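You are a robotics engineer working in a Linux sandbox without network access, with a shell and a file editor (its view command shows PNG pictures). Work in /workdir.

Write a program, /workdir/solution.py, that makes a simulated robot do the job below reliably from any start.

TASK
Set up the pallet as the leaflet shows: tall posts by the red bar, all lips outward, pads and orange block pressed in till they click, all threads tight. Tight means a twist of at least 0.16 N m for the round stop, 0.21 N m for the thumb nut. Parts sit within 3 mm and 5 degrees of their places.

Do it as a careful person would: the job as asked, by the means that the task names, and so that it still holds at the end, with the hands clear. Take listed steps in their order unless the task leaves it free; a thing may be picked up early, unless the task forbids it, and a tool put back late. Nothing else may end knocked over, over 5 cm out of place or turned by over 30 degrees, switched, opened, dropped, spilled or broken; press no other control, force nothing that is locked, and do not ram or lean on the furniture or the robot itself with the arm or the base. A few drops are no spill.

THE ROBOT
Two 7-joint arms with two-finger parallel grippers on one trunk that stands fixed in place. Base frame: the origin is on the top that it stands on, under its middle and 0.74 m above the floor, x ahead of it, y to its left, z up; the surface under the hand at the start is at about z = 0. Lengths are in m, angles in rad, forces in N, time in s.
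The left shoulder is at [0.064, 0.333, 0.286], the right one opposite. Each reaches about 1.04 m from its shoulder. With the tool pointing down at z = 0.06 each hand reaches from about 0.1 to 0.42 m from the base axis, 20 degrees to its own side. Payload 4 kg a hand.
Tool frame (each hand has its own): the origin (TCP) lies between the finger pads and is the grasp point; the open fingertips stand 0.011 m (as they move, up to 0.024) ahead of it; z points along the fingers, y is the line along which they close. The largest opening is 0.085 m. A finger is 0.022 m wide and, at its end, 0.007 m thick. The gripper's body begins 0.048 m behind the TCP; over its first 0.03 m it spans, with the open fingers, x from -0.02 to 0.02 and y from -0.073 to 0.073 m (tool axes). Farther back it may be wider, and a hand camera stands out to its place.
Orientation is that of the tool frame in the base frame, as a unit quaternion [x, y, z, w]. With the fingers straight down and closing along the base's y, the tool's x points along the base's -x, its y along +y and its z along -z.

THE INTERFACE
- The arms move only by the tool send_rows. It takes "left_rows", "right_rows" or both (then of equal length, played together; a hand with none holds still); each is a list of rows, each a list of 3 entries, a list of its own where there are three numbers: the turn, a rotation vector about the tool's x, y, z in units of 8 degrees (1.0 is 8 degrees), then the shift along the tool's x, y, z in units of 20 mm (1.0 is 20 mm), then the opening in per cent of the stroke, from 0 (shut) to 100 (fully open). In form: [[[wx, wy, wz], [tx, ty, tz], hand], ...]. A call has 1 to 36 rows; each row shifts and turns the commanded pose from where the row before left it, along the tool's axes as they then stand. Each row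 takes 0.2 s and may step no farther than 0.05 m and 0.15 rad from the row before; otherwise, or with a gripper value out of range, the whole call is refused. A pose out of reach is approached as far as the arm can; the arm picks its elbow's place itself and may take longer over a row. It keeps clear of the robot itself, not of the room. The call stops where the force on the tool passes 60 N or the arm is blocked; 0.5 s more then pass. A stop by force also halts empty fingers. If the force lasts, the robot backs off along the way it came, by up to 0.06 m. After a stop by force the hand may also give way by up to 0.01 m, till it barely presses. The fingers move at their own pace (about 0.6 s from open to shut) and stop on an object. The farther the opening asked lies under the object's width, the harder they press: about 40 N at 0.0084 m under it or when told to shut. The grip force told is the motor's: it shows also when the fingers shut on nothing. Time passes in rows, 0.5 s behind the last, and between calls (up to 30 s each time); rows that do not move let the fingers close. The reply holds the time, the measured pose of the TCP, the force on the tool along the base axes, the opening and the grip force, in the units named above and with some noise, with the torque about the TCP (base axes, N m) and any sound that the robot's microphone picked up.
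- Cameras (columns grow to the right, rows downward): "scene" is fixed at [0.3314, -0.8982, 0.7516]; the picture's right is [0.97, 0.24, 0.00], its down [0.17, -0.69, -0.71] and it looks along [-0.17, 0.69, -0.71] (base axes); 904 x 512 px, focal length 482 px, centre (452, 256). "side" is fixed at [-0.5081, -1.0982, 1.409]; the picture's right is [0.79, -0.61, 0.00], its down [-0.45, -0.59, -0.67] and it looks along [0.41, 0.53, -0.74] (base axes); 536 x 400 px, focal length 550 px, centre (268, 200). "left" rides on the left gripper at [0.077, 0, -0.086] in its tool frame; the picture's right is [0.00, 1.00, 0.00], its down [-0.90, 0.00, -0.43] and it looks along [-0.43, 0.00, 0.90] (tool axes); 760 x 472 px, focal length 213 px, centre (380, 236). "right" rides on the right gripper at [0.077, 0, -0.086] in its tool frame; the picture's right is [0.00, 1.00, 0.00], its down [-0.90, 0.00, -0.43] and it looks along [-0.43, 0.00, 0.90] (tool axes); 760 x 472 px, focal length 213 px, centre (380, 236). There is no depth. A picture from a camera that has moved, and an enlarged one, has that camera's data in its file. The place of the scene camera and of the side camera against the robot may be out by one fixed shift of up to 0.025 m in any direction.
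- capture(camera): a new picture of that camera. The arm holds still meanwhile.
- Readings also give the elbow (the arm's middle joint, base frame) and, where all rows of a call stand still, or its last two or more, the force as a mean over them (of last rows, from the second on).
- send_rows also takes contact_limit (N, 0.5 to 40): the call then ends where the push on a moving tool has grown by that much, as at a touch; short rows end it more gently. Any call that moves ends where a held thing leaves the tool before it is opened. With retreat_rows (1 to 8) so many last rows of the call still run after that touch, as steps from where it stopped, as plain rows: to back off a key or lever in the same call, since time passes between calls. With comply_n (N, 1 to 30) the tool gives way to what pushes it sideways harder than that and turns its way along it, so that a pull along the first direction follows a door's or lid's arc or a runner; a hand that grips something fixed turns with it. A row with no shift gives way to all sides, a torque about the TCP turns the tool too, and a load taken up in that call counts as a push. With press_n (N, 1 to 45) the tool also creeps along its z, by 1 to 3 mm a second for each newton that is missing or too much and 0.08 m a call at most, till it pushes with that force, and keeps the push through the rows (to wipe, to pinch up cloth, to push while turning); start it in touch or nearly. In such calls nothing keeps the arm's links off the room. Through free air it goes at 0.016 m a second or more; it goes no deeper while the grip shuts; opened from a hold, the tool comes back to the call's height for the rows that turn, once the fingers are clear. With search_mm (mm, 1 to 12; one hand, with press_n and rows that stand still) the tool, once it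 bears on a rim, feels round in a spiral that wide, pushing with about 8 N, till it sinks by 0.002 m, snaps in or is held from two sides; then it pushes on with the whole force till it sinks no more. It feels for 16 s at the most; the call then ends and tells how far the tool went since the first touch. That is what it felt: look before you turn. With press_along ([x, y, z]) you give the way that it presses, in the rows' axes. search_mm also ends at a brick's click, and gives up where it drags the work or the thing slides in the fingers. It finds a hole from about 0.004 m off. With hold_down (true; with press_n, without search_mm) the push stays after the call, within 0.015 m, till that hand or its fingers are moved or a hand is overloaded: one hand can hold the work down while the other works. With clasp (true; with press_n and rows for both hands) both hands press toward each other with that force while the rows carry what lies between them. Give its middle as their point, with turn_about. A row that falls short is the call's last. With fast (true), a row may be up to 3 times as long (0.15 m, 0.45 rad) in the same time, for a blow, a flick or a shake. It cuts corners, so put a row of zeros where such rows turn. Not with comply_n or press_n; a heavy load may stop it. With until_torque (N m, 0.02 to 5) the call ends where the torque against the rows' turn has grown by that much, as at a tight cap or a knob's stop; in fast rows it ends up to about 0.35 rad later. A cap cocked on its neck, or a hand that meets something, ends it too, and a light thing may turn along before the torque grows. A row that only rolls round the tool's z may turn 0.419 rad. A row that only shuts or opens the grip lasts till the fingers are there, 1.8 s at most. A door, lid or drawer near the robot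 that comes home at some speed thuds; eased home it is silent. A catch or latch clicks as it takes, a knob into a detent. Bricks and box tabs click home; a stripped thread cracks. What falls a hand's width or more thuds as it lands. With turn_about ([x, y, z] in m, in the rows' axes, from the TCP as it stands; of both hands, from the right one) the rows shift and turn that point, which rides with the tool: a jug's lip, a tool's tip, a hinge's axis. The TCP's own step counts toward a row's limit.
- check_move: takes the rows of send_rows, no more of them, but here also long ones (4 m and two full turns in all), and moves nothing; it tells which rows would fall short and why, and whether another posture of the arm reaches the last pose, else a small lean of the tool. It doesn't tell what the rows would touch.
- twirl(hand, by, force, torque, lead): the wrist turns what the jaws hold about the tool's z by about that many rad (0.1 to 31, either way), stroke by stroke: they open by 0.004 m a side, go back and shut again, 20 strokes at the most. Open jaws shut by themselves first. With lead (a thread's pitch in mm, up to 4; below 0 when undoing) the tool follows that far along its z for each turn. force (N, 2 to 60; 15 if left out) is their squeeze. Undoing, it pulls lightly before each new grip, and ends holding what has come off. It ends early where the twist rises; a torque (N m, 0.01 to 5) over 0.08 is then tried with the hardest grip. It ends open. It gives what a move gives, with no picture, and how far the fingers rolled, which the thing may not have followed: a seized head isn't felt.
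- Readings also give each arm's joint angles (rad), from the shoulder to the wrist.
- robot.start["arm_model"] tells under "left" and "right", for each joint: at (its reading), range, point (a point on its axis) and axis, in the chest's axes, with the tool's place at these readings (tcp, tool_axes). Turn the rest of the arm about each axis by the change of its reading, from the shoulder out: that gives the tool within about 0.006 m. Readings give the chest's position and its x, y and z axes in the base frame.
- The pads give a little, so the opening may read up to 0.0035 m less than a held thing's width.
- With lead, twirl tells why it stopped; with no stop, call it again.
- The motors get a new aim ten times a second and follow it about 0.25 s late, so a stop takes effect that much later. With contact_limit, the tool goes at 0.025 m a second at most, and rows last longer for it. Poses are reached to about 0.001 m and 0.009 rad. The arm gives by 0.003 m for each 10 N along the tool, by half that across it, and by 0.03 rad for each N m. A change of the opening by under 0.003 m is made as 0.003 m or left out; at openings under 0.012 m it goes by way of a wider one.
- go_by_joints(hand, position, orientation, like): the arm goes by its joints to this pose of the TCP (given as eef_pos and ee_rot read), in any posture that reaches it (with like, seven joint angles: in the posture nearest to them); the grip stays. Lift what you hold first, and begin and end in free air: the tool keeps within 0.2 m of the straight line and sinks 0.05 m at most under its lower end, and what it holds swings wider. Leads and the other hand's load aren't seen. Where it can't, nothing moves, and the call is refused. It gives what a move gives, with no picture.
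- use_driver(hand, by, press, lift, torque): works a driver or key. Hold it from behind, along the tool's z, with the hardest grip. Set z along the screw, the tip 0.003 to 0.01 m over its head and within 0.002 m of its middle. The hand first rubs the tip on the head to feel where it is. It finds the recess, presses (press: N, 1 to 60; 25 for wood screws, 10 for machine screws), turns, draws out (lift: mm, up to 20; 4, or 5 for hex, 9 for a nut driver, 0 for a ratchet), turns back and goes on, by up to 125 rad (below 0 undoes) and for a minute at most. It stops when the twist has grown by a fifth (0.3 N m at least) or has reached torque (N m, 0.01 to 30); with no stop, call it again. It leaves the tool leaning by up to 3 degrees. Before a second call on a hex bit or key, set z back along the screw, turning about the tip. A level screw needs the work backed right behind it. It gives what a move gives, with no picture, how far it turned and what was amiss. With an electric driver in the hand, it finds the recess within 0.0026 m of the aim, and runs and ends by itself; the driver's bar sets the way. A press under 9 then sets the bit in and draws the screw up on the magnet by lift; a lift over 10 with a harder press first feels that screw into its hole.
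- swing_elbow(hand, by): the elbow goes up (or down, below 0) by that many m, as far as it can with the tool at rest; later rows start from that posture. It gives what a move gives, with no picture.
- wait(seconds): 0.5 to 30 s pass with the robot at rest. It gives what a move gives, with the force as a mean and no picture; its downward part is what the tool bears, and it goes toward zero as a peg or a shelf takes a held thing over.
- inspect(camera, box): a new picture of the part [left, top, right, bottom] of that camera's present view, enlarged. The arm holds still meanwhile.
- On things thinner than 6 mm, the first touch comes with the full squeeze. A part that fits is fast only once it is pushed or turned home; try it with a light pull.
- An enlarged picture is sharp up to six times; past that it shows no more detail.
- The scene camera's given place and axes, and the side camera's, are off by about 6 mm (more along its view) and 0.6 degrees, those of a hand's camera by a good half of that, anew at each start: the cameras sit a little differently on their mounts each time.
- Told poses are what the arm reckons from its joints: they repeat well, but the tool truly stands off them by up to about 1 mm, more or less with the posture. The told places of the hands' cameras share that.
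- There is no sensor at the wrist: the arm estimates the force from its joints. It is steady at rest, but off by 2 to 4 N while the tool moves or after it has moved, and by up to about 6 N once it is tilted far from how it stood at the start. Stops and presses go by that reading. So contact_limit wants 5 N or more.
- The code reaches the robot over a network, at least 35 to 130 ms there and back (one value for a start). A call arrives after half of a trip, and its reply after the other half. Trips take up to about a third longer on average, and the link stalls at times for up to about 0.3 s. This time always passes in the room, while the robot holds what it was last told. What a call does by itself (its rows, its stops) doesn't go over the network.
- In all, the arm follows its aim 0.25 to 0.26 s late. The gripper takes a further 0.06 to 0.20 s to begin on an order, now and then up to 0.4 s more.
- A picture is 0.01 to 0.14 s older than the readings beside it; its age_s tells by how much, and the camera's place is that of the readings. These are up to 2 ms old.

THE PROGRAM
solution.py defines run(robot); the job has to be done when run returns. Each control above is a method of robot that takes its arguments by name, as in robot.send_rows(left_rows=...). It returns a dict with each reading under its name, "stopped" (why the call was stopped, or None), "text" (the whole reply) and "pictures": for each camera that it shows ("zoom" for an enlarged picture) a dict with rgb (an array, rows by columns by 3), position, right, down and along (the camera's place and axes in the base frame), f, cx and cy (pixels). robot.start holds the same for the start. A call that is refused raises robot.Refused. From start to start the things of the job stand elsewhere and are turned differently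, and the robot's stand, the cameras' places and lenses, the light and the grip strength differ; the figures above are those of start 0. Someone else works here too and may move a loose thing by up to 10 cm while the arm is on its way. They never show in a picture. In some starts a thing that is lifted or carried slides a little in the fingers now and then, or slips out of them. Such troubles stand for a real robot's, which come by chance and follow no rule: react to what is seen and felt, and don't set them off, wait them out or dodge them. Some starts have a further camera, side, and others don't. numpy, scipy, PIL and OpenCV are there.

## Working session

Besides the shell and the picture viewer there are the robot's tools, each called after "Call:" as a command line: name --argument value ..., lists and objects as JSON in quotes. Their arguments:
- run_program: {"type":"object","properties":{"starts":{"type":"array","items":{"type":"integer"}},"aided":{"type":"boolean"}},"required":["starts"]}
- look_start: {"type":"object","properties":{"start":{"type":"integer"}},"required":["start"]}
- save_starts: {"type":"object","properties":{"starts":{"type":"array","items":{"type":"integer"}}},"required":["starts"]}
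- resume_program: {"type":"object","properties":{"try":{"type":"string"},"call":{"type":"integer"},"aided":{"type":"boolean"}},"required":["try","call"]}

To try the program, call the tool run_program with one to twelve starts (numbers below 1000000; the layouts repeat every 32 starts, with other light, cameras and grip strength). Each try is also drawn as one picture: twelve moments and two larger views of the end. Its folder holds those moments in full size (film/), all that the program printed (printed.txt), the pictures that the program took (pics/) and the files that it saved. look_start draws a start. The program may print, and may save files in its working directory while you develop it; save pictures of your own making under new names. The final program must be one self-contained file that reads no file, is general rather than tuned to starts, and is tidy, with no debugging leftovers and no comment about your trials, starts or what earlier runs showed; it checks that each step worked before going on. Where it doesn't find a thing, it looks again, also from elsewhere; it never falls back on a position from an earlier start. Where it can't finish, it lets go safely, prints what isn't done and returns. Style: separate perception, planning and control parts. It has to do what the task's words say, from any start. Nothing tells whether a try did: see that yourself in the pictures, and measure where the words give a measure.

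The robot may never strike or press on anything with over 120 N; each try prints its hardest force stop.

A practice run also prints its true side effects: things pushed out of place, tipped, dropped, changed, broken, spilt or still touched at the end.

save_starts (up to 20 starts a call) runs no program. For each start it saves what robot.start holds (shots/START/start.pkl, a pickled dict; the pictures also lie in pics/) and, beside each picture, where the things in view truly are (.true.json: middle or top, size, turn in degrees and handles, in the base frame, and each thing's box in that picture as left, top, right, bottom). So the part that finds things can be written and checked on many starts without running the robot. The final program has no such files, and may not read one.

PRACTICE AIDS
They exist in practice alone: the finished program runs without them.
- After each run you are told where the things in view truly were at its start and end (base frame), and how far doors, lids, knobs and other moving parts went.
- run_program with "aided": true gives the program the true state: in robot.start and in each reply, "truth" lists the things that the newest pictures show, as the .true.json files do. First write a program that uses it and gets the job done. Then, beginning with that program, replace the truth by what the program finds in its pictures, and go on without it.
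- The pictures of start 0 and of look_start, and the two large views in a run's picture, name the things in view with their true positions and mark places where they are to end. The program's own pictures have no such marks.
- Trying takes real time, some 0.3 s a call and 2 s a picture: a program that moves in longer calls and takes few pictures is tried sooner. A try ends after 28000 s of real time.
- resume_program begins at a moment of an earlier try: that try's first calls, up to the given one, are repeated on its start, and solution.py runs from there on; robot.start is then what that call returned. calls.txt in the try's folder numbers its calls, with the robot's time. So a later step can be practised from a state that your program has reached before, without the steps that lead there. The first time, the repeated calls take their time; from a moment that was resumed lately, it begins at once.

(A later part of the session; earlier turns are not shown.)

Call:
run_program --starts '[53,54,55,56,57,58,59,60,61,62]'

```text
start 53: the program ran to its end; ended at 1639 s after 779 calls; force stops 0; side effects: none; picture: runs/034_start53/film.png
truly, at the start (base frame, m): pallet deck middle [0.171, 0.111, 0.03], turned 93.0 degrees; tall post middle [0.389, 0.446, 0.042], turned -161.0 degrees; tall post middle [0.395, 0.26, 0.042], turned 70.0 degrees; short post middle [0.276, 0.562, 0.031], turned -115.0 degrees; short post middle [0.185, 0.358, 0.037], turned -100.0 degrees; end bar middle [0.343, -0.151, 0.024], turned 163.0 degrees; rest pad middle [0.3, -0.017, 0.009], turned -112.0 degrees; rest pad middle [0.132, -0.151, 0.009], turned 92.0 degrees; rest pad middle [0.097, -0.112, 0.009], turned -74.0 degrees; rest pad middle [0.228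, -0.28, 0.015], turned -90.0 degrees; data block middle [0.469, -0.259, 0.01], turned 163.0 degrees; round stop middle [0.379, 0.094, 0.018], turned 149.0 degrees; thumb nut middle [0.216, -0.369, 0.009], turned -101.0 degrees; thumb nut middle [0.174, -0.301, 0.009], turned -46.0 degrees; leaflet middle [0.564, 0.099, 0.133], turned -84.0 degrees; bushes bin middle [0.663, -0.36, 0.363], turned -90.0 degrees
truly, at the end (base frame, m): pallet deck middle [0.172, 0.111, 0.03], turned 92.0 degrees; tall post middle [0.231, 0.045, 0.056], turned -88.0 degrees; tall post middle [0.119, 0.04, 0.056], turned 92.0 degrees; short post middle [0.226, 0.165, 0.045], turned -88.0 degrees; short post middle [0.113, 0.161, 0.045], turned 93.0 degrees; end bar middle [0.178, -0.017, 0.036], turned -88.0 degrees; rest pad middle [0.228, 0.045, 0.08], turned 149.0 degrees; rest pad middle [0.122, 0.04, 0.08], turned 163.0 degrees; rest pad middle [0.116, 0.161, 0.058], turned 32.0 degrees; rest pad middle [0.223, 0.165, 0.058], turned -133.0 degrees; data block middle [0.172, 0.103, 0.028], turned -87.0 degrees; round stop middle [0.167, 0.223, 0.056], turned -165.0 degrees; thumb nut middle [0.149, -0.018, 0.054], turned 107.0 degrees; thumb nut middle [0.205, -0.016, 0.054], turned -75.0 degrees; bushes bin middle [0.663, -0.36, 0.363], turned -90.0 degrees; dowels bin middle [0.663, 0.56, 0.363], turned -90.0 degrees
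The pallet is set up.

start 54: the program ran to its end; ended at 1919 s after 913 calls; force stops 0; side effects: none; picture: runs/034_start54/film.png
truly, at the start (base frame, m): pallet deck middle [0.244, -0.129, 0.03], turned 177.0 degrees; tall post middle [0.342, 0.246, 0.048], turned -87.0 degrees; tall post middle [0.425, 0.173, 0.017], turned 70.0 degrees; short post middle [0.087, 0.232, 0.031], turned -113.0 degrees; short post middle [0.142, 0.048, 0.031], turned 166.0 degrees; end bar middle [0.32, -0.333, 0.024], turned -90.0 degrees; rest pad middle [0.194, -0.259, 0.009], turned -89.0 degrees; rest pad middle [0.228, -0.38, 0.015], turned -90.0 degrees; rest pad middle [0.228, -0.43, 0.015], turned -90.0 degrees; rest pad middle [0.326, -0.536, 0.009], turned -137.0 degrees; data block middle [0.469, -0.448, 0.01], turned 52.0 degrees; round stop middle [0.159, -0.5, 0.018], turned -74.0 degrees; thumb nut middle [0.181, -0.557, 0.009], turned 171.0 degrees; thumb nut middle [0.154, -0.442, 0.009], turned 33.0 degrees; leaflet middle [0.569, 0.03, 0.133], turned -85.0 degrees; bushes bin middle [0.663, -0.56, 0.363], turned -90.0 degrees
truly, at the end (base frame, m): pallet deck middle [0.244, -0.128, 0.03], turned 177.0 degrees; tall post middle [0.308, -0.188, 0.056], turned 177.0 degrees; tall post middle [0.314, -0.076, 0.056], turned -3.0 degrees; short post middle [0.194, -0.07, 0.045], turned -2.0 degrees; short post middle [0.188, -0.182, 0.045], turned 177.0 degrees; end bar middle [0.372, -0.135, 0.036], turned -3.0 degrees; rest pad middle [0.309, -0.185, 0.08], turned -106.0 degrees; rest pad middle [0.194, -0.073, 0.058], turned -40.0 degrees; rest pad middle [0.189, -0.179, 0.058], turned 103.0 degrees; rest pad middle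 [0.314, -0.079, 0.08], turned -160.0 degrees; data block middle [0.252, -0.129, 0.028], turned 177.0 degrees; round stop middle [0.132, -0.122, 0.056], turned 13.0 degrees; thumb nut middle [0.37, -0.163, 0.054], turned -172.0 degrees; thumb nut middle [0.373, -0.107, 0.054], turned 39.0 degrees; dowels bin middle [0.663, 0.36, 0.363], turned -90.0 degrees; bushes bin middle [0.663, -0.56, 0.363], turned -90.0 degrees
The pallet is set up.

start 55: the program ran to its end; ended at 1704 s after 820 calls; force stops 0; side effects: none; picture: runs/034_start55/film.png
truly, at the start (base frame, m): pallet deck middle [0.351, -0.262, 0.03], turned -87.0 degrees; tall post middle [0.092, -0.623, 0.042], turned -177.0 degrees; tall post middle [0.095, -0.528, 0.042], turned -179.0 degrees; short post middle [0.305, -0.648, 0.031], turned 95.0 degrees; short post middle [0.37, -0.546, 0.017], turned -13.0 degrees; end bar middle [0.157, -0.018, 0.024], turned -78.0 degrees; rest pad middle [0.299, -0.05, 0.009], turned -155.0 degrees; rest pad middle [0.364, 0.029, 0.009], turned 145.0 degrees; rest pad middle [0.431, 0.088, 0.009], turned -79.0 degrees; rest pad middle [0.222, 0.13, 0.015], turned 90.0 degrees; data block middle [0.136, 0.229, 0.01], turned 86.0 degrees; round stop middle [0.024, 0.132, 0.018], turned 101.0 degrees; thumb nut middle [0.283, 0.017, 0.009], turned -99.0 degrees; thumb nut middle [0.276, 0.168, 0.009], turned 140.0 degrees; post holder middle [0.222, -0.534, 0.009], turned 89.0 degrees; pad board middle [0.16, 0.055, 0.007], turned 90.0 degrees
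truly, at the end (base frame, m): pallet deck middle [0.35, -0.261, 0.03], turned -87.0 degrees; tall post middle [0.291, -0.197, 0.056], turned 93.0 degrees; tall post middle [0.403, -0.191, 0.056], turned -87.0 degrees; short post middle [0.409, -0.311, 0.045], turned -87.0 degrees; short post middle [0.297, -0.317, 0.045], turned 93.0 degrees; end bar middle [0.343, -0.133, 0.036], turned -87.0 degrees; rest pad middle [0.406, -0.311, 0.058], turned 82.0 degrees; rest pad middle [0.294, -0.196, 0.08], turned 147.0 degrees; rest pad middle [0.4, -0.191, 0.08], turned -14.0 degrees; rest pad middle [0.3, -0.316, 0.058], turned -41.0 degrees; data block middle [0.35, -0.253, 0.028], turned -87.0 degrees; round stop middle [0.356, -0.373, 0.056], turned 120.0 degrees; thumb nut middle [0.372, -0.132, 0.054], turned -121.0 degrees; thumb nut middle [0.316, -0.135, 0.054], turned -77.0 degrees
The pallet is set up.

start 56: the program ran to its end; ended at 1753 s after 853 calls; force stops 0; side effects: none; picture: runs/034_start56/film.png
truly, at the start (base frame, m): pallet deck middle [0.176, -0.074, 0.03], turned -92.0 degrees; tall post middle [0.408, 0.31, 0.042], turned -88.0 degrees; tall post middle [0.507, 0.13, 0.042], turned 9.0 degrees; short post middle [0.049, 0.151, 0.031], turned -56.0 degrees; short post middle [0.245, 0.145, 0.037], turned -90.0 degrees; end bar middle [0.326, -0.283, 0.024], turned -89.0 degrees; rest pad middle [0.144, -0.329, 0.009], turned 101.0 degrees; rest pad middle [0.185, -0.291, 0.009], turned 25.0 degrees; rest pad middle [0.159, -0.402, 0.009], turned -22.0 degrees; rest pad middle [0.318, -0.502, 0.009], turned -165.0 degrees; data block middle [0.368, -0.446, 0.016], turned -85.0 degrees; round stop middle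 [0.297, -0.418, 0.031], turned -178.0 degrees; thumb nut middle [0.226, -0.267, 0.014], turned 11.0 degrees; thumb nut middle [0.319, -0.56, 0.009], turned 9.0 degrees; bushes bin middle [0.663, -0.56, 0.363], turned -90.0 degrees; leaflet middle [0.577, -0.153, 0.133], turned -92.0 degrees
truly, at the end (base frame, m): pallet deck middle [0.176, -0.075, 0.03], turned -92.0 degrees; tall post middle [0.235, -0.009, 0.056], turned -92.0 degrees; tall post middle [0.122, -0.004, 0.056], turned 88.0 degrees; short post middle [0.23, -0.129, 0.045], turned -92.0 degrees; short post middle [0.117, -0.125, 0.045], turned 88.0 degrees; end bar middle [0.18, 0.053, 0.036], turned -92.0 degrees; rest pad middle [0.227, -0.129, 0.058], turned 96.0 degrees; rest pad middle [0.125, -0.005, 0.08], turned 28.0 degrees; rest pad middle [0.232, -0.009, 0.08], turned -52.0 degrees; rest pad middle [0.12, -0.125, 0.058], turned -105.0 degrees; data block middle [0.176, -0.067, 0.028], turned -92.0 degrees; round stop middle [0.171, -0.187, 0.056], turned -17.0 degrees; thumb nut middle [0.153, 0.054, 0.054], turned 61.0 degrees; thumb nut middle [0.209, 0.052, 0.054], turned -28.0 degrees; dowels bin middle [0.663, 0.36, 0.363], turned -90.0 degrees; bushes bin middle [0.663, -0.56, 0.363], turned -90.0 degrees
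The pallet is set up.

start 57: the program ran to its end; ended at 1728 s after 827 calls; force stops 0; side effects: none; picture: runs/034_start57/film.png
truly, at the start (base frame, m): pallet deck middle [0.286, 0.032, 0.03], turned -87.0 degrees; tall post middle [0.393, 0.433, 0.042], turned -120.0 degrees; tall post middle [0.428, 0.228, 0.042], turned 47.0 degrees; short post middle [0.177, 0.433, 0.031], turned -67.0 degrees; short post middle [0.245, 0.245, 0.037], turned -90.0 degrees; end bar middle [0.291, -0.23, 0.024], turned 119.0 degrees; rest pad middle [0.167, -0.211, 0.009], turned -104.0 degrees; rest pad middle [0.09, -0.137, 0.009], turned 59.0 degrees; rest pad middle [0.039, -0.24, 0.009], turned 0.0 degrees; rest pad middle [0.333, -0.454, 0.009], turned 169.0 degrees; data block middle [0.539, -0.303, 0.01], turned 137.0 degrees; round stop middle [0.153, -0.439, 0.018], turned -52.0 degrees; thumb nut middle [0.418, -0.075, 0.009], turned 157.0 degrees; thumb nut middle [0.158, -0.087, 0.009], turned -17.0 degrees; leaflet middle [0.581, 0.092, 0.133], turned -90.0 degrees; bushes bin middle [0.663, -0.46, 0.363], turned -90.0 degrees
truly, at the end (base frame, m): pallet deck middle [0.286, 0.032, 0.03], turned -87.0 degrees; tall post middle [0.339, 0.103, 0.056], turned -87.0 degrees; tall post middle [0.227, 0.098, 0.056], turned 93.0 degrees; short post middle [0.233, -0.022, 0.045], turned 93.0 degrees; short post middle [0.345, -0.017, 0.045], turned -87.0 degrees; end bar middle [0.28, 0.16, 0.036], turned 93.0 degrees; rest pad middle [0.236, -0.022, 0.058], turned 98.0 degrees; rest pad middle [0.336, 0.103, 0.08], turned 110.0 degrees; rest pad middle [0.342, -0.017, 0.058], turned -98.0 degrees; rest pad middle [0.23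, 0.098, 0.08], turned 139.0 degrees; data block middle [0.286, 0.04, 0.028], turned -87.0 degrees; round stop middle [0.292, -0.079, 0.056], turned 119.0 degrees; thumb nut middle [0.252, 0.159, 0.054], turned 91.0 degrees; thumb nut middle [0.308, 0.162, 0.054], turned 11.0 degrees; dowels bin middle [0.663, 0.46, 0.363], turned -90.0 degrees; bushes bin middle [0.663, -0.46, 0.363], turned -90.0 degrees
The pallet is set up.

start 58: the program ran to its end; ended at 1804 s after 867 calls; force stops 0; side effects: none; picture: runs/034_start58/film.png
truly, at the start (base frame, m): pallet deck middle [0.326, -0.19, 0.03], turned -102.0 degrees; tall post middle [0.333, 0.241, 0.042], turned 145.0 degrees; tall post middle [0.326, 0.037, 0.048], turned -93.0 degrees; short post middle [0.133, 0.083, 0.031], turned -60.0 degrees; short post middle [0.171, -0.123, 0.031], turned 136.0 degrees; end bar middle [0.38, -0.413, 0.024], turned 71.0 degrees; rest pad middle [0.248, -0.425, 0.015], turned -84.0 degrees; rest pad middle [0.138, -0.483, 0.009], turned 43.0 degrees; rest pad middle [0.064, -0.481, 0.009], turned -8.0 degrees; rest pad middle [0.052, -0.57, 0.009], turned -123.0 degrees; data block middle [0.113, -0.642, 0.01], turned 90.0 degrees; round stop middle [0.471, -0.719, 0.018], turned -65.0 degrees; thumb nut middle [0.142, -0.217, 0.009], turned -8.0 degrees; thumb nut middle [0.18, -0.388, 0.009], turned -100.0 degrees; bushes bin middle [0.663, -0.66, 0.363], turned -90.0 degrees; leaflet middle [0.595, -0.237, 0.133], turned -90.0 degrees
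truly, at the end (base frame, m): pallet deck middle [0.326, -0.189, 0.03], turned -102.0 degrees; tall post middle [0.395, -0.134, 0.056], turned -102.0 degrees; tall post middle [0.285, -0.111, 0.056], turned 77.0 degrees; short post middle [0.37, -0.252, 0.045], turned -102.0 degrees; short post middle [0.261, -0.229, 0.045], turned 78.0 degrees; end bar middle [0.353, -0.064, 0.036], turned 78.0 degrees; rest pad middle [0.288, -0.112, 0.08], turned -13.0 degrees; rest pad middle [0.367, -0.251, 0.058], turned 90.0 degrees; rest pad middle [0.264, -0.229, 0.058], turned 69.0 degrees; rest pad middle [0.392, -0.134, 0.08], turned -44.0 degrees; data block middle [0.328, -0.181, 0.028], turned -102.0 degrees; round stop middle [0.303, -0.299, 0.056], turned 173.0 degrees; thumb nut middle [0.38, -0.07, 0.054], turned -39.0 degrees; thumb nut middle [0.326, -0.058, 0.054], turned 5.0 degrees; dowels bin middle [0.663, 0.26, 0.363], turned -90.0 degrees
The pallet is set up.

start 59: the program ran to its end; ended at 1939 s after 975 calls; force stops 0; side effects: none; picture: runs/034_start59/film.png
truly, at the start (base frame, m): pallet deck middle [0.201, 0.073, 0.03], turned 99.0 degrees; tall post middle [0.306, 0.47, 0.042], turned 125.0 degrees; tall post middle [0.335, 0.295, 0.048], turned -90.0 degrees; short post middle [0.189, 0.469, 0.031], turned -114.0 degrees; short post middle [0.147, 0.323, 0.031], turned -176.0 degrees; end bar middle [0.404, -0.17, 0.018], turned 142.0 degrees; rest pad middle [0.228, -0.18, 0.015], turned -90.0 degrees; rest pad middle [0.228, -0.23, 0.015], turned -90.0 degrees; rest pad middle [0.122, -0.251, 0.009], turned -100.0 degrees; rest pad middle [0.328, -0.41, 0.009], turned -6.0 degrees; data block middle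 [0.408, -0.385, 0.01], turned 112.0 degrees; round stop middle [0.163, -0.395, 0.018], turned 125.0 degrees; thumb nut middle [0.399, -0.264, 0.009], turned 97.0 degrees; thumb nut middle [0.3, -0.186, 0.022], turned 51.0 degrees; leaflet middle [0.542, 0.153, 0.133], turned -94.0 degrees; bushes bin middle [0.663, -0.41, 0.363], turned -90.0 degrees
truly, at the end (base frame, m): pallet deck middle [0.202, 0.073, 0.03], turned 99.0 degrees; tall post middle [0.157, -0.003, 0.056], turned 99.0 degrees; tall post middle [0.268, 0.014, 0.056], turned -82.0 degrees; short post middle [0.25, 0.133, 0.045], turned -82.0 degrees; short post middle [0.139, 0.117, 0.045], turned 99.0 degrees; end bar middle [0.221, -0.054, 0.036], turned 98.0 degrees; rest pad middle [0.247, 0.133, 0.058], turned -34.0 degrees; rest pad middle [0.142, 0.117, 0.058], turned 74.0 degrees; rest pad middle [0.265, 0.014, 0.08], turned 177.0 degrees; rest pad middle [0.16, -0.002, 0.08], turned 17.0 degrees; data block middle [0.203, 0.065, 0.028], turned -81.0 degrees; round stop middle [0.185, 0.184, 0.056], turned -133.0 degrees; thumb nut middle [0.249, -0.049, 0.054], turned -111.0 degrees; thumb nut middle [0.193, -0.058, 0.054], turned 24.0 degrees; bushes bin middle [0.663, -0.41, 0.363], turned -90.0 degrees; dowels bin middle [0.663, 0.51, 0.363], turned -90.0 degrees
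The pallet is set up.

start 60: the program ran to its end; ended at 1774 s after 855 calls; force stops 0; side effects: none; picture: runs/034_start60/film.png
truly, at the start (base frame, m): pallet deck middle [0.341, -0.272, 0.03], turned 101.0 degrees; tall post middle [-0.027, -0.68, 0.042], turned 151.0 degrees; tall post middle [0.021, -0.457, 0.042], turned 128.0 degrees; short post middle [0.201, -0.684, 0.031], turned -116.0 degrees; short post middle [0.205, -0.495, 0.037], turned 90.0 degrees; end bar middle [0.117, -0.118, 0.01], turned -32.0 degrees; rest pad middle [0.321, -0.072, 0.009], turned 50.0 degrees; rest pad middle [0.222, 0.03, 0.015], turned 90.0 degrees; rest pad middle [0.222, 0.08, 0.015], turned 90.0 degrees; rest pad middle [0.4, 0.097, 0.009], turned -133.0 degrees; data block middle [0.102, 0.123, 0.016], turned 90.0 degrees; round stop middle [0.173, 0.095, 0.031], turned 166.0 degrees; thumb nut middle [0.036, 0.113, 0.009], turned -56.0 degrees; thumb nut middle [0.307, 0.027, 0.009], turned 63.0 degrees; post holder middle [0.16, -0.54, 0.009], turned 90.0 degrees
truly, at the end (base frame, m): pallet deck middle [0.34, -0.271, 0.03], turned 100.0 degrees; tall post middle [0.297, -0.348, 0.056], turned 100.0 degrees; tall post middle [0.408, -0.328, 0.056], turned -80.0 degrees; short post middle [0.385, -0.21, 0.045], turned -80.0 degrees; short post middle [0.276, -0.23, 0.045], turned 100.0 degrees; end bar middle [0.363, -0.397, 0.036], turned -80.0 degrees; rest pad middle [0.3, -0.347, 0.08], turned -47.0 degrees; rest pad middle [0.279, -0.229, 0.058], turned 40.0 degrees; rest pad middle [0.382, -0.21, 0.058], turned -114.0 degrees; rest pad middle [0.405, -0.329, 0.08], turned -66.0 degrees; data block middle [0.341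, -0.279, 0.028], turned 100.0 degrees; round stop middle [0.32, -0.161, 0.056], turned -23.0 degrees; thumb nut middle [0.39, -0.392, 0.054], turned -108.0 degrees; thumb nut middle [0.335, -0.402, 0.054], turned -114.0 degrees
The pallet is set up.

start 61: the program ran to its end; ended at 6691 s after 4310 calls; force stops 0; side effects: none; picture: runs/034_start61/film.png
truly, at the start (base frame, m): pallet deck middle [0.347, -0.048, 0.03], turned -88.0 degrees; tall post middle [0.447, 0.245, 0.042], turned 162.0 degrees; tall post middle [0.346, 0.118, 0.035], turned -88.0 degrees; short post middle [0.364, 0.386, 0.031], turned -44.0 degrees; short post middle [0.163, 0.129, 0.031], turned 123.0 degrees; end bar middle [0.32, -0.283, 0.024], turned -90.0 degrees; rest pad middle [0.159, -0.218, 0.009], turned 157.0 degrees; rest pad middle [0.148, -0.346, 0.009], turned -25.0 degrees; rest pad middle [0.228, -0.38, 0.015], turned -90.0 degrees; rest pad middle [0.313, -0.506, 0.009], turned 14.0 degrees; data block middle [0.455, -0.494, 0.01], turned -75.0 degrees; round stop middle [0.138, -0.409, 0.018], turned 54.0 degrees; thumb nut middle [0.442, -0.411, 0.009], turned -138.0 degrees; thumb nut middle [0.155, -0.471, 0.009], turned -35.0 degrees; leaflet middle [0.59, -0.081, 0.133], turned -93.0 degrees; bushes bin middle [0.663, -0.51, 0.363], turned -90.0 degrees
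truly, at the end (base frame, m): pallet deck middle [0.347, -0.048, 0.03], turned -88.0 degrees; tall post middle [0.447, 0.245, 0.042], turned 162.0 degrees; tall post middle [0.151, -0.069, 0.017], turned 3.0 degrees; short post middle [0.364, 0.386, 0.031], turned -44.0 degrees; short post middle [0.163, 0.129, 0.031], turned 123.0 degrees; end bar middle [0.343, 0.08, 0.036], turned 92.0 degrees; rest pad middle [0.159, -0.218, 0.009], turned 157.0 degrees; rest pad middle [0.148, -0.346, 0.009], turned -25.0 degrees; rest pad middle [0.228, -0.38, 0.015], turned -90.0 degrees; rest pad middle [0.313, -0.506, 0.009], turned 14.0 degrees; data block middle [0.347, -0.04, 0.028], turned 92.0 degrees; round stop middle [0.138, -0.409, 0.018], turned 54.0 degrees; thumb nut middle [0.372, 0.081, 0.054], turned -173.0 degrees; thumb nut middle [0.598, -0.275, 0.012], turned -87.0 degrees; dowels bin middle [0.663, 0.41, 0.363], turned -90.0 degrees; bushes bin middle [0.663, -0.51, 0.363], turned -90.0 degrees
Stopped: the nut could not be mounted.
Not mounted: nut, stop, tall post, tall post, short post, short post, pad, pad, pad, pad.

start 62: the program ran to its end; ended at 1654 s after 778 calls; force stops 0; side effects: none; picture: runs/034_start62/film.png
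truly, at the start (base frame, m): pallet deck middle [0.27, -0.02, 0.03], turned -86.0 degrees; tall post middle [0.223, 0.464, 0.017], turned 74.0 degrees; tall post middle [0.345, 0.262, 0.048], turned -70.0 degrees; short post middle [0.032, 0.226, 0.031], turned -164.0 degrees; short post middle [0.055, 0.14, 0.031], turned 135.0 degrees; end bar middle [0.308, -0.285, 0.024], turned 54.0 degrees; rest pad middle [0.008, -0.158, 0.009], turned -38.0 degrees; rest pad middle [0.026, -0.247, 0.009], turned -172.0 degrees; rest pad middle [0.075, -0.242, 0.009], turned -82.0 degrees; rest pad middle [0.33, -0.482, 0.009], turned -134.0 degrees; data block middle [0.237, -0.521, 0.01], turned 131.0 degrees; round stop middle [0.212, -0.225, 0.025], turned 50.0 degrees; thumb nut middle [0.122, -0.055, 0.009], turned -42.0 degrees; thumb nut middle [0.383, -0.437, 0.009], turned -176.0 degrees; bushes bin middle [0.613, -0.51, 0.363], turned -90.0 degrees; leaflet middle [0.533, -0.145, 0.133], turned -99.0 degrees
truly, at the end (base frame, m): pallet deck middle [0.271, -0.019, 0.03], turned -86.0 degrees; tall post middle [0.21, 0.045, 0.056], turned 94.0 degrees; tall post middle [0.322, 0.052, 0.056], turned -86.0 degrees; short post middle [0.218, -0.075, 0.045], turned 94.0 degrees; short post middle [0.33, -0.067, 0.045], turned -86.0 degrees; end bar middle [0.262, 0.108, 0.036], turned 94.0 degrees; rest pad middle [0.319, 0.052, 0.08], turned 27.0 degrees; rest pad middle [0.221, -0.075, 0.058], turned -102.0 degrees; rest pad middle [0.327, -0.068, 0.058], turned -157.0 degrees; rest pad middle [0.213, 0.045, 0.08], turned -90.0 degrees; data block middle [0.27, -0.011, 0.028], turned 94.0 degrees; round stop middle [0.278, -0.131, 0.056], turned 56.0 degrees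; thumb nut middle [0.29, 0.11, 0.054], turned 154.0 degrees; thumb nut middle [0.234, 0.107, 0.054], turned 153.0 degrees; dowels bin middle [0.613, 0.41, 0.363], turned -90.0 degrees; bushes bin middle [0.613, -0.51, 0.363], turned -90.0 degrees
The pallet is set up.
```

```bash
cd /workdir; export PYTHONPATH=$PYTHONPATH:tools OMP_NUM_THREADS=1; python3 tools/lg.py '034_start*' | grep -E "^##|TROUBLE|shove|dump|gone|end " | cut -c1-110 | awk '/start61/{s=1} /start62/{s=0} !s' | head -40; python3 tools/lg.py '034_start61' | cut -c1-150 | grep -v -E "twirl|there\?|locate|flips" | awk '$1>200' | head -90
```

```text
## 034_start53
959 TROUBLE stop the stop is not where it was
1639 end 337 MB cpu 67
## 034_start54
1919 end 421 MB cpu 150
## 034_start55
618 TROUBLE nut the nut has shifted
1583 TROUBLE pad the pad has shifted
1704 end 336 MB cpu 72
## 034_start56
722 TROUBLE nut the nut has shifted
1036 TROUBLE stop the stop has shifted
1753 end 344 MB cpu 73
## 034_start57
1427 TROUBLE pad the pad is not where it was
1728 end 333 MB cpu 73
## 034_start58
378 TROUBLE nut the nut is not where it was
1804 end 334 MB cpu 78
## 034_start59
260 TROUBLE block the block is not where it was
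1378 TROUBLE short post the short post is not where it was
1699 TROUBLE pad the pad is not where it was
1939 end 370 MB cpu 90
## 034_start60
986 TROUBLE stop the stop has shifted
1022 TROUBLE stop the deck is not where it was
1117 TROUBLE stop the stop is not where it was
1774 end 338 MB cpu 77
## 034_start62
1654 end 323 MB cpu 76
717 hop right dq 0.03 dp 11.5 [-0. -0. 0. 0. -0. -0. -0.] stopped (right hand): the held thing left the tool
717 TROUBLE nut the nut is not where it was
745 found nut 0.07 [340.1 -423.8 7.6][-82.4 -20.3 -89.8] [124, 125, 126]
772 found nut 0.26 [359.5 -423.7 7.][-87.6 -15.7 89.3] [129, 130, 131]
828 found nut 0.13 [242.4 281.3 5.7][46.2 -12.3 162.4] [140, 143, 148]
828 found nut 0.23 [287.1 -97.8 28.][-32.8 10. -69.] [141, 144, 146]
828 found nut 0.29 [235.5 191.7 13.9][90. -0. 98.8] [142, 145, 147, 149]
881 found nut 0.26 [405.1 -105. 35.8][83.7 20.5 -175.6] [158, 161, 165, 169]
881 found nut 0.31 [256.2 283.7 27.9][90. 0. -88.1] [159, 164, 166]
881 found nut 0.29 [297.4 -95.2 26.4][-31.5 5.1 161.6] [162, 167, 170]
881 found nut 0.05 [426. 1.5 19.7][157.6 -1.9 105.3] [160, 163, 168, 171]
961 found nut 0.24 [286. -101.6 35.7][90. 0. 94.2] [180, 185, 192]
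961 found nut 0.28 [395.2 -98.2 35.6][90. 0. 92.] [181, 186, 193]
961 found nut 0.29 [249.4 291. 13.6][114.2 -7.7 -36.1] [182, 189, 196]
961 found nut 0.23 [402.9 11.3 34.7][-81.6 2.3 1.1] [183, 187, 190, 194]
961 found nut 0.11 [392.8 162.1 17.2][-91.3 10.9 85.3] [184, 188, 191, 195, 197]
1103 found nut 0.25 [404.5 -84.8 37.5][-95.7 7. -177.2] [206, 210, 213, 224, 227]
1103 found nut 0.32 [283. -98.1 37.8][87.4 15.8 91.7] [207, 211, 214, 218, 221]
1103 found nut 0.22 [397.8 19.4 26.8][23.9 6.7 112.7] [208, 212, 215, 219, 222]
1103 found nut -0.07 [244.9 278.2 9.][-43.2 6.8 6.9] [209, 220, 223, 225]
1103 found nut 0.07 [0.3 39.3 11.3][-0. -0. -72.5] [216, 217, 226]
1193 TROUBLE nut no place to look from
1224 found nut 0.17 [163.8 -388.8 29.8][-122.1 5.1 -42.4] [261, 262, 263]
1286 found nut 0.36 [159.1 -60.2 8.1][99.4 4.7 86.] [276, 279, 282]
1286 found nut 0.19 [243.1 189.1 4.6][-51. -13.6 -32.1] [277, 280, 283]
1286 found nut 0.3 [278.6 19.2 35.1][-78.7 6.8 -88.2] [278, 281, 284]
1304 hop right dq 0.54 dp 0.8 [-0.5 0.1 0.1 0. -0.4 0.2 0.5] None
1304 off the way False
1338 found nut 0.26 [304.7 -100.1 35.5][-90. -0. 92.1] [293, 297, 301]
1338 found nut 0.33 [240.4 280.2 3.1][41.3 12.4 125.8] [294, 298, 303]
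1338 found nut 0.22 [279. 16. 34.8][79.1 -2.1 109.8] [295, 299, 302, 304]
1338 found nut 0.11 [236. 195.9 10.1][78.7 -12.1 92.7] [296, 300, 305]
1389 found nut 0.31 [294.5 -111.8 39.9][-90. 0. 1.8] [314, 319, 322]
1389 found nut 0.22 [280.1 19.2 35.5][-90.1 8.3 -90.4] [315, 320, 323, 326]
1389 found nut 0.25 [247.2 276. 5.9][-62.5 -17.6 -8.3] [316, 327, 329]
1389 found nut 0.34 [404.3 -108.5 36.1][79.3 12.7 179.] [317, 321, 324]
1389 found nut 0.22 [230.6 193.5 9.3][91.2 9.2 91.] [318, 325, 328, 330]
1485 found nut 0.24 [301.2 -100.7 36.1][86.5 8.2 -89.2] [339, 345, 349, 358]
1485 found nut 0.09 [244.3 292.7 12.][-99.8 -6.3 -179.2] [343, 352, 355]
1485 found nut 0.24 [397.2 -100.1 29.4][42.5 -1.5 108.1] [340, 350, 359]
1485 found nut 0.18 [29.9 7.3 25.1][119.4 10.6 131.7] [341, 346, 353, 356]
1485 found nut 0.23 [293. 7.9 34.9][82.1 -15. -176.6] [342, 344, 347, 351]
1485 found nut 0.1 [4.4 42.6 13.3][-34.5 -29.1 -134.] [348, 354, 357]
1565 found nut 0.33 [285.8 -100.5 36.6][-90. -0. -87.6] [367, 378, 382]
1565 found nut 0.08 [249.6 278.9 19.5][-49.9 7.6 39.5] [368, 373, 385]
1565 found nut 0.21 [300.3 21.4 33.7][-68.9 -16.3 80.7] [369, 374, 379, 383, 386]
1565 found nut 0.19 [396.2 -94.3 36.2][-90. -0. -110.9] [370, 380, 384]
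1565 found nut 0.2 [241.9 197.2 19.][23.6 -4.6 110.] [371, 375, 387]
1565 found nut 0.28 [329.3 186.8 3.][-46.6 -12.7 -49.5] [372, 376, 381]
1565 found nut 0.29 [28.9 26.8 9.2][78.1 -7.5 49.6] [377, 388, 389]
1594 TROUBLE nut not found: nut
1619 found nut 0.03 [346.4 -421.1 28.6][118.7 -7.5 58.1] [403, 404, 405]
1664 found nut 0.07 [331.8 188.8 20.6][136.7 5.1 153.9] [416, 419, 422]
1664 found nut 0.4 [231.4 196.2 8.7][90. -0. 89.7] [417, 420, 423]
1664 found nut 0.15 [236.2 282.3 20.4][130.6 13.5 102.1] [418, 421, 424]
1711 found nut 0.13 [238.9 285.1 6.6][55.6 -7.5 103.3] [433, 437, 442, 444]
1711 found nut 0.09 [329.7 186.2 11.6][-86.7 17.2 -24.6] [434, 438, 443, 445]
1711 found nut 0.27 [296.9 -86.5 38.][-88.3 -22.2 -176.7] [435, 439, 441]
1711 found nut 0.18 [245.7 201.9 9.8][-88.6 17.9 -178.] [436, 440, 446]
1783 found nut 0.21 [294.2 -89.1 29.4][-51.5 -0.8 167.4] [455, 460, 465]
1783 found nut 0.33 [242.2 194.3 1.9][-53.9 2. 92.] [456, 461, 466, 468]
1783 found nut 0.31 [240.3 280. 5.2][-54. 16.2 -15.3] [457, 462, 469]
1783 found nut 0.39 [322. 196.1 10.][90. 0. 90.9] [458, 463, 467, 470]
1783 found nut 0.02 [335. 293.3 18.6][116. 6.8 1.1] [459, 464, 471]
1852 found nut 0.23 [294.6 -108. 36.9][90.4 -18.4 -177.7] [480, 491, 497]
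1852 found nut 0.22 [245.1 293. 17.1][-116.5 11.8 173.7] [481, 486, 493]
1852 found nut 0.29 [234.8 192.4 1.6][-52.1 0.9 -57.5] [482, 487, 494]
1852 found nut 0.08 [325.4 201.7 13.1][-104.7 21.7 -127.7] [483, 488, 495]
1852 found nut 0.12 [329.9 279.7 5.6][-56.1 19.5 -16.1] [484, 489, 496]
1852 found nut 0.12 [392. 30.9 35.5][-83.2 6.8 -128.3] [485, 490, 492, 498]
1907 found nut 0.28 [293.2 -107.7 35.9][-89. 8.8 0.6] [507, 513, 520, 527]
1907 found nut 0.25 [410.4 22.8 35.6][-90. 0. 92.4] [508, 514, 521, 528]
1907 found nut 0.2 [243.3 272.2 7.][77. 43.7 170.2] [509, 515, 522]
1907 found nut 0.31 [232.9 191.1 1.8][-68.4 -9.1 -38.7] [510, 516, 523, 529]
1907 found nut 0.25 [289.8 25.8 36.3][88.9 10.3 1.6] [517, 524, 530]
1907 found nut 0.19 [334. 200.5 27.9][-90. 0. 177.] [511, 518, 525, 531]
1907 found nut 0.22 [325.8 279.2 3.5][-61. -4.5 -44.9] [512, 519, 526]
1941 TROUBLE nut not found: nut
1972 found nut 0.18 [401.8 -274.1 24.3][-56.1 13.9 101.5] [545, 546, 547]
2021 found nut 0.24 [334.7 -179.7 20.9][144.3 17.7 12.1] [550, 551, 552, 553, 554]
2073 found nut 0.34 [238.8 284.7 0.5][48.4 -12.4 160.8] [563, 565, 567, 570, 572]
2073 found nut 0.03 [184. 106. 1.3][40.1 -7.7 -138.4] [564, 566, 568, 569, 571]
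2125 found nut 0.23 [390.2 21.9 36.4][-79.9 25.5 -91.3] [581, 584, 586, 588]
2125 found nut 0.26 [281. 17.6 38.9][97.1 -18. 87.2] [582, 585, 587, 589, 590]
2125 found nut 0.28 [243.1 275. 7.9][46.7 17.2 132.] [583, 591, 592]
2218 found nut 0.25 [287.6 25.8 37.8][90. 0. 1.8] [601, 605, 607, 612, 613]
2218 found nut 0.29 [237.5 281.5 2.7][49.2 15.1 132.] [602, 609, 616, 618]
2218 found nut 0.2 [402.4 -97.6 44.1][-128.6 9.1 83.6] [603, 606, 608, 611, 614]
2218 found nut 0.36 [31.4 18.6 -2.7][-0. 0. -83.9] [604, 610, 615, 617, 619]
2291 found nut 0.01 [343.4 192.4 18.2][-127.3 14. 78.4] [628, 633, 638, 642, 645]
```

```bash
cd /workdir; export PYTHONPATH=$PYTHONPATH:tools OMP_NUM_THREADS=1; python3 tools/lg.py '034_start61' 660 830 -a | cut -c1-170 | grep -v -E "twirl|there\?|locate|flips|from |hop .*None" | head -30; python3 tools/lg.py '034_start61' -a | grep -E "spots|TROUBLE" | cut -c1-200 | sed -n '1,24p'; cat src/21_body.py; grep -n "BENCH\b" src/00_base.py src/11_parts.py src/10_shapes.py
```

```text
## 034_start61
686 on seat nut 0.89 113 [0.1 0. -0.2 0.4 0.6 87.5]
686 ===== nut
686 plan right Station cost 2.6 grasp [4.9 -11.8 32.6][-180. 30. -67.5] 0.7 pick 0.6
701 confirm nut 0.9 115 [1.7 -1.6 0.2 -1.1 -7.3 -2.8]
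705 descent None [-0.7 0.2 -0.2 6.7 -3.8 -1.5] [-0.2 2. -0.3]
708 gripped nut 27.6 [0.47 1.9 0.31] 43.1
711 in hand 0.89 116 [-0.2 -0.6 -0.1 -0.2 5.4 4.] 27.6
717 hop right dq 0.03 dp 11.5 [-0. -0. 0. 0. -0. -0. -0.] stopped (right hand): the held thing left the tool; the commanded pose is now the measured one
717 TROUBLE nut the nut is not where it was
732 spots [('black', [350, -420, 27])]
745 found nut 0.07 [340.1 -423.8 7.6][-82.4 -20.3 -89.8] [124, 125, 126]
757 spots [('black', [347, -422, 21])]
772 found nut 0.26 [359.5 -423.7 7.][-87.6 -15.7 89.3] [129, 130, 131]
797 spots [('black', [244, 276, 29]), ('black', [293, -106, 30]), ('black', [242, 192, 23])]
828 found nut 0.13 [242.4 281.3 5.7][46.2 -12.3 162.4] [140, 143, 148]
828 found nut 0.23 [287.1 -97.8 28.][-32.8 10. -69.] [141, 144, 146]
828 found nut 0.29 [235.5 191.7 13.9][90. -0. 98.8] [142, 145, 147, 149]
134 spots [('red', [320, -281, 29]), ('cream', [346, 118, 36]), ('cream', [446, 243, 36]), ('cream', [158, 130, 29]), ('cream', [365, 388, 33]), ('cream', [138, -408, 25]), (
717 TROUBLE nut the nut is not where it was
732 spots [('black', [350, -420, 27])]
757 spots [('black', [347, -422, 21])]
797 spots [('black', [244, 276, 29]), ('black', [293, -106, 30]), ('black', [242, 192, 23])]
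845 spots [('black', [409, -97, 34]), ('black', [242, 278, 24]), ('black', [292, -103, 29]), ('black', [440, -10, 21])]
913 spots [('black', [293, -102, 29]), ('black', [405, -98, 30]), ('black', [242, 280, 23]), ('black', [399, 20, 29]), ('black', [385, 175, 28])]
985 spots [('black', [405, -98, 30]), ('black', [293, -102, 29]), ('black', [399, 20, 29]), ('black', [267, 44, 7]), ('black', [241, 281, 21]), ('black', [5, 50, 10])]
1142 spots [('black', [405, -98, 30]), ('black', [292, -101, 29]), ('black', [399, 20, 30]), ('black', [270, 39, 5]), ('black', [242, 192, 21]), ('black', [241, 280, 21]), ('b
1193 TROUBLE nut no place to look from
1211 spots [('black', [175, -373, 30])]
1249 spots []
1269 spots [('black', [188, -68, 22]), ('black', [257, 183, 30]), ('black', [296, 19, 36])]
1309 spots [('black', [293, -101, 30]), ('black', [245, 279, 23]), ('black', [290, 21, 30]), ('black', [244, 191, 21])]
1361 spots [('black', [292, -100, 29]), ('black', [289, 20, 30]), ('black', [243, 281, 22]), ('black', [402, -98, 29]), ('black', [243, 191, 22])]
1424 spots [('black', [291, -101, 29]), ('black', [242, 282, 22]), ('black', [401, -98, 29]), ('black', [46, 21, 13]), ('black', [288, 18, 29]), ('black', [13, 48, 7])]
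1521 spots [('black', [292, -101, 29]), ('black', [242, 282, 22]), ('black', [289, 18, 29]), ('black', [403, -99, 29]), ('black', [242, 190, 21]), ('black', [336, 188, 22]), (
1594 TROUBLE nut not found: nut
1606 spots [('black', [348, -421, 29])]
1634 spots []
1647 spots [('black', [333, 188, 28]), ('black', [246, 190, 27]), ('black', [243, 280, 25])]
1686 spots [('black', [243, 281, 23]), ('black', [333, 191, 26]), ('black', [291, -104, 29]), ('black', [246, 191, 25])]
1748 spots [('black', [292, -103, 29]), ('black', [245, 190, 22]), ('black', [243, 281, 22]), ('black', [333, 191, 23]), ('black', [331, 283, 23])]
1819 spots [('black', [292, -101, 29]), ('black', [242, 282, 21]), ('black', [243, 191, 21]), ('black', [332, 191, 22]), ('black', [330, 285, 22]), ('black', [399, 19, 29])]


STROKE = 0.085
DOWN = np.diag([-1.0, 1, -1])
PARKED = np.array([0, -0.2, 0, 1.5, 0, 0.6])
CAMERA = pose((0.0768, 0, -0.0862), frame((-0.4305, 0, 0.9026), (-0.9026, 0, -0.4305)))


def fingertip(gap):
    """How far the fingertips stand ahead of the TCP."""
    return np.sqrt(0.0575 ** 2 - (gap / 2 - 0.0057) ** 2) - 0.033


def fingers(gap):
    g, tip = gap / 2 / MM, fingertip(gap) / MM
    knuckle = (0, 61, -62 - 0.6 * g)
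    one = (box((-11, g, tip - 38), (11, g + 7.5, tip)) + box((-9, g + 7, tip - 45), (9, g + 13.5, tip - 6))
           + beam((0, g + 11, tip - 22), (0, g + 26, tip - 54), X, 13, 6)
           + beam((0, g + 25.5, tip - 45), knuckle, X, 14, 8)
           + beam((0, g + 7.5, tip - 39), (0, 13.2, -77.5), X, 19.5, 6))
    return one + one.moved(turn(Z, np.pi))


PALM = box((-13, -25, -62), (13, 25, -49)) + box((-18, -42, -100), (18, 42, -62))
WRIST = (rod((0, 0, -225), (0, 0, -100), 39) + box((-55, -20, -121), (-30, 20, -81))
         + beam((35, 0, -122), (70, 0, -106), Y, 6, 6) + beam((67, 0, -105), (95, 0, -92), Y, 17, 12)
         + box((30, -46, -165), (83, 46, -140)))


def hand(gap):
    return fingers(gap) + PALM + WRIST


@functools.cache
def hand_skin(gap_mm, spacing, shut_mm=None):
    """Points over the hand, closer together on the fingers; with shut_mm also over the way that they close."""
    parts = fingers(gap_mm * MM)
    pads, rest = parts[[0, 1, 5, 6]], parts[[2, 3, 4, 7, 8, 9]] + (PALM + WRIST).grown(3 * MM)
    points = [pads.skin(spacing), rest.skin(2.2 * spacing)]
    if shut_mm:
        points.append(fingers(shut_mm * MM)[[0, 5]].skin(spacing))
    return np.concatenate(points)


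@dataclass(eq=False)
class Arm:
    """The state of one arm, as last read."""
    side: str
    kinematics: Kinematics
    q: np.ndarray = None
    tool: np.ndarray = None
    gap: float = STROKE
    force: np.ndarray = None

    def parked(self):
        """The arm as it stands when it keeps out of the way."""
        q = np.append(PARKED, self.q[6])
        return replace(self, q=q, tool=self.kinematics.forward(q[None])[0])

    def links(self):
        (_, shoulder, _, elbow, _, wrist, _), tool = (stack[0] for stack in self.kinematics.joints(self.q[None]))
        return (rod(shoulder, elbow, 0.055, 1) + rod(elbow, wrist, 0.05, 1)
                + rod(wrist, apply(tool, -0.22 * Z[None])[0], 0.048, 1))

    def bulk(self):
        """The arm as an obstacle."""
        joints = self.kinematics.joints(self.q[None])[0][0, [3, 5]]
        return (self.links() + joined(rod(joint - 0.055 * Z, joint + 0.055 * Z, 0.06, 1) for joint in joints)
                + box((-55, -76, -225), (98, 76, 25)).moved(self.tool))


def trunk_solids(shoulders):
    """What stands fixed: the camera mast between the arms, and each arm's foot."""
    solids = (rod((0, 0, 0), (0, 0, 100), 44) + box((-112, -30, 88), (80, 30, 128))
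              + rod((0, 0, 120), (-168, 0, 745), 20) + box((-190, -90, 740), (-65, 90, 915)))
    for shoulder in shoulders:
        foot = rod((0, 0, 0), (0, 0, 290), 49) + box((-62, -28, 0), (0, 28, 125))
        solids += foot.moved(pose(shoulder * (1, 1, 0)))
    return solids
src/11_parts.py:72:BENCH = np.array([0.425, 0.65])
```

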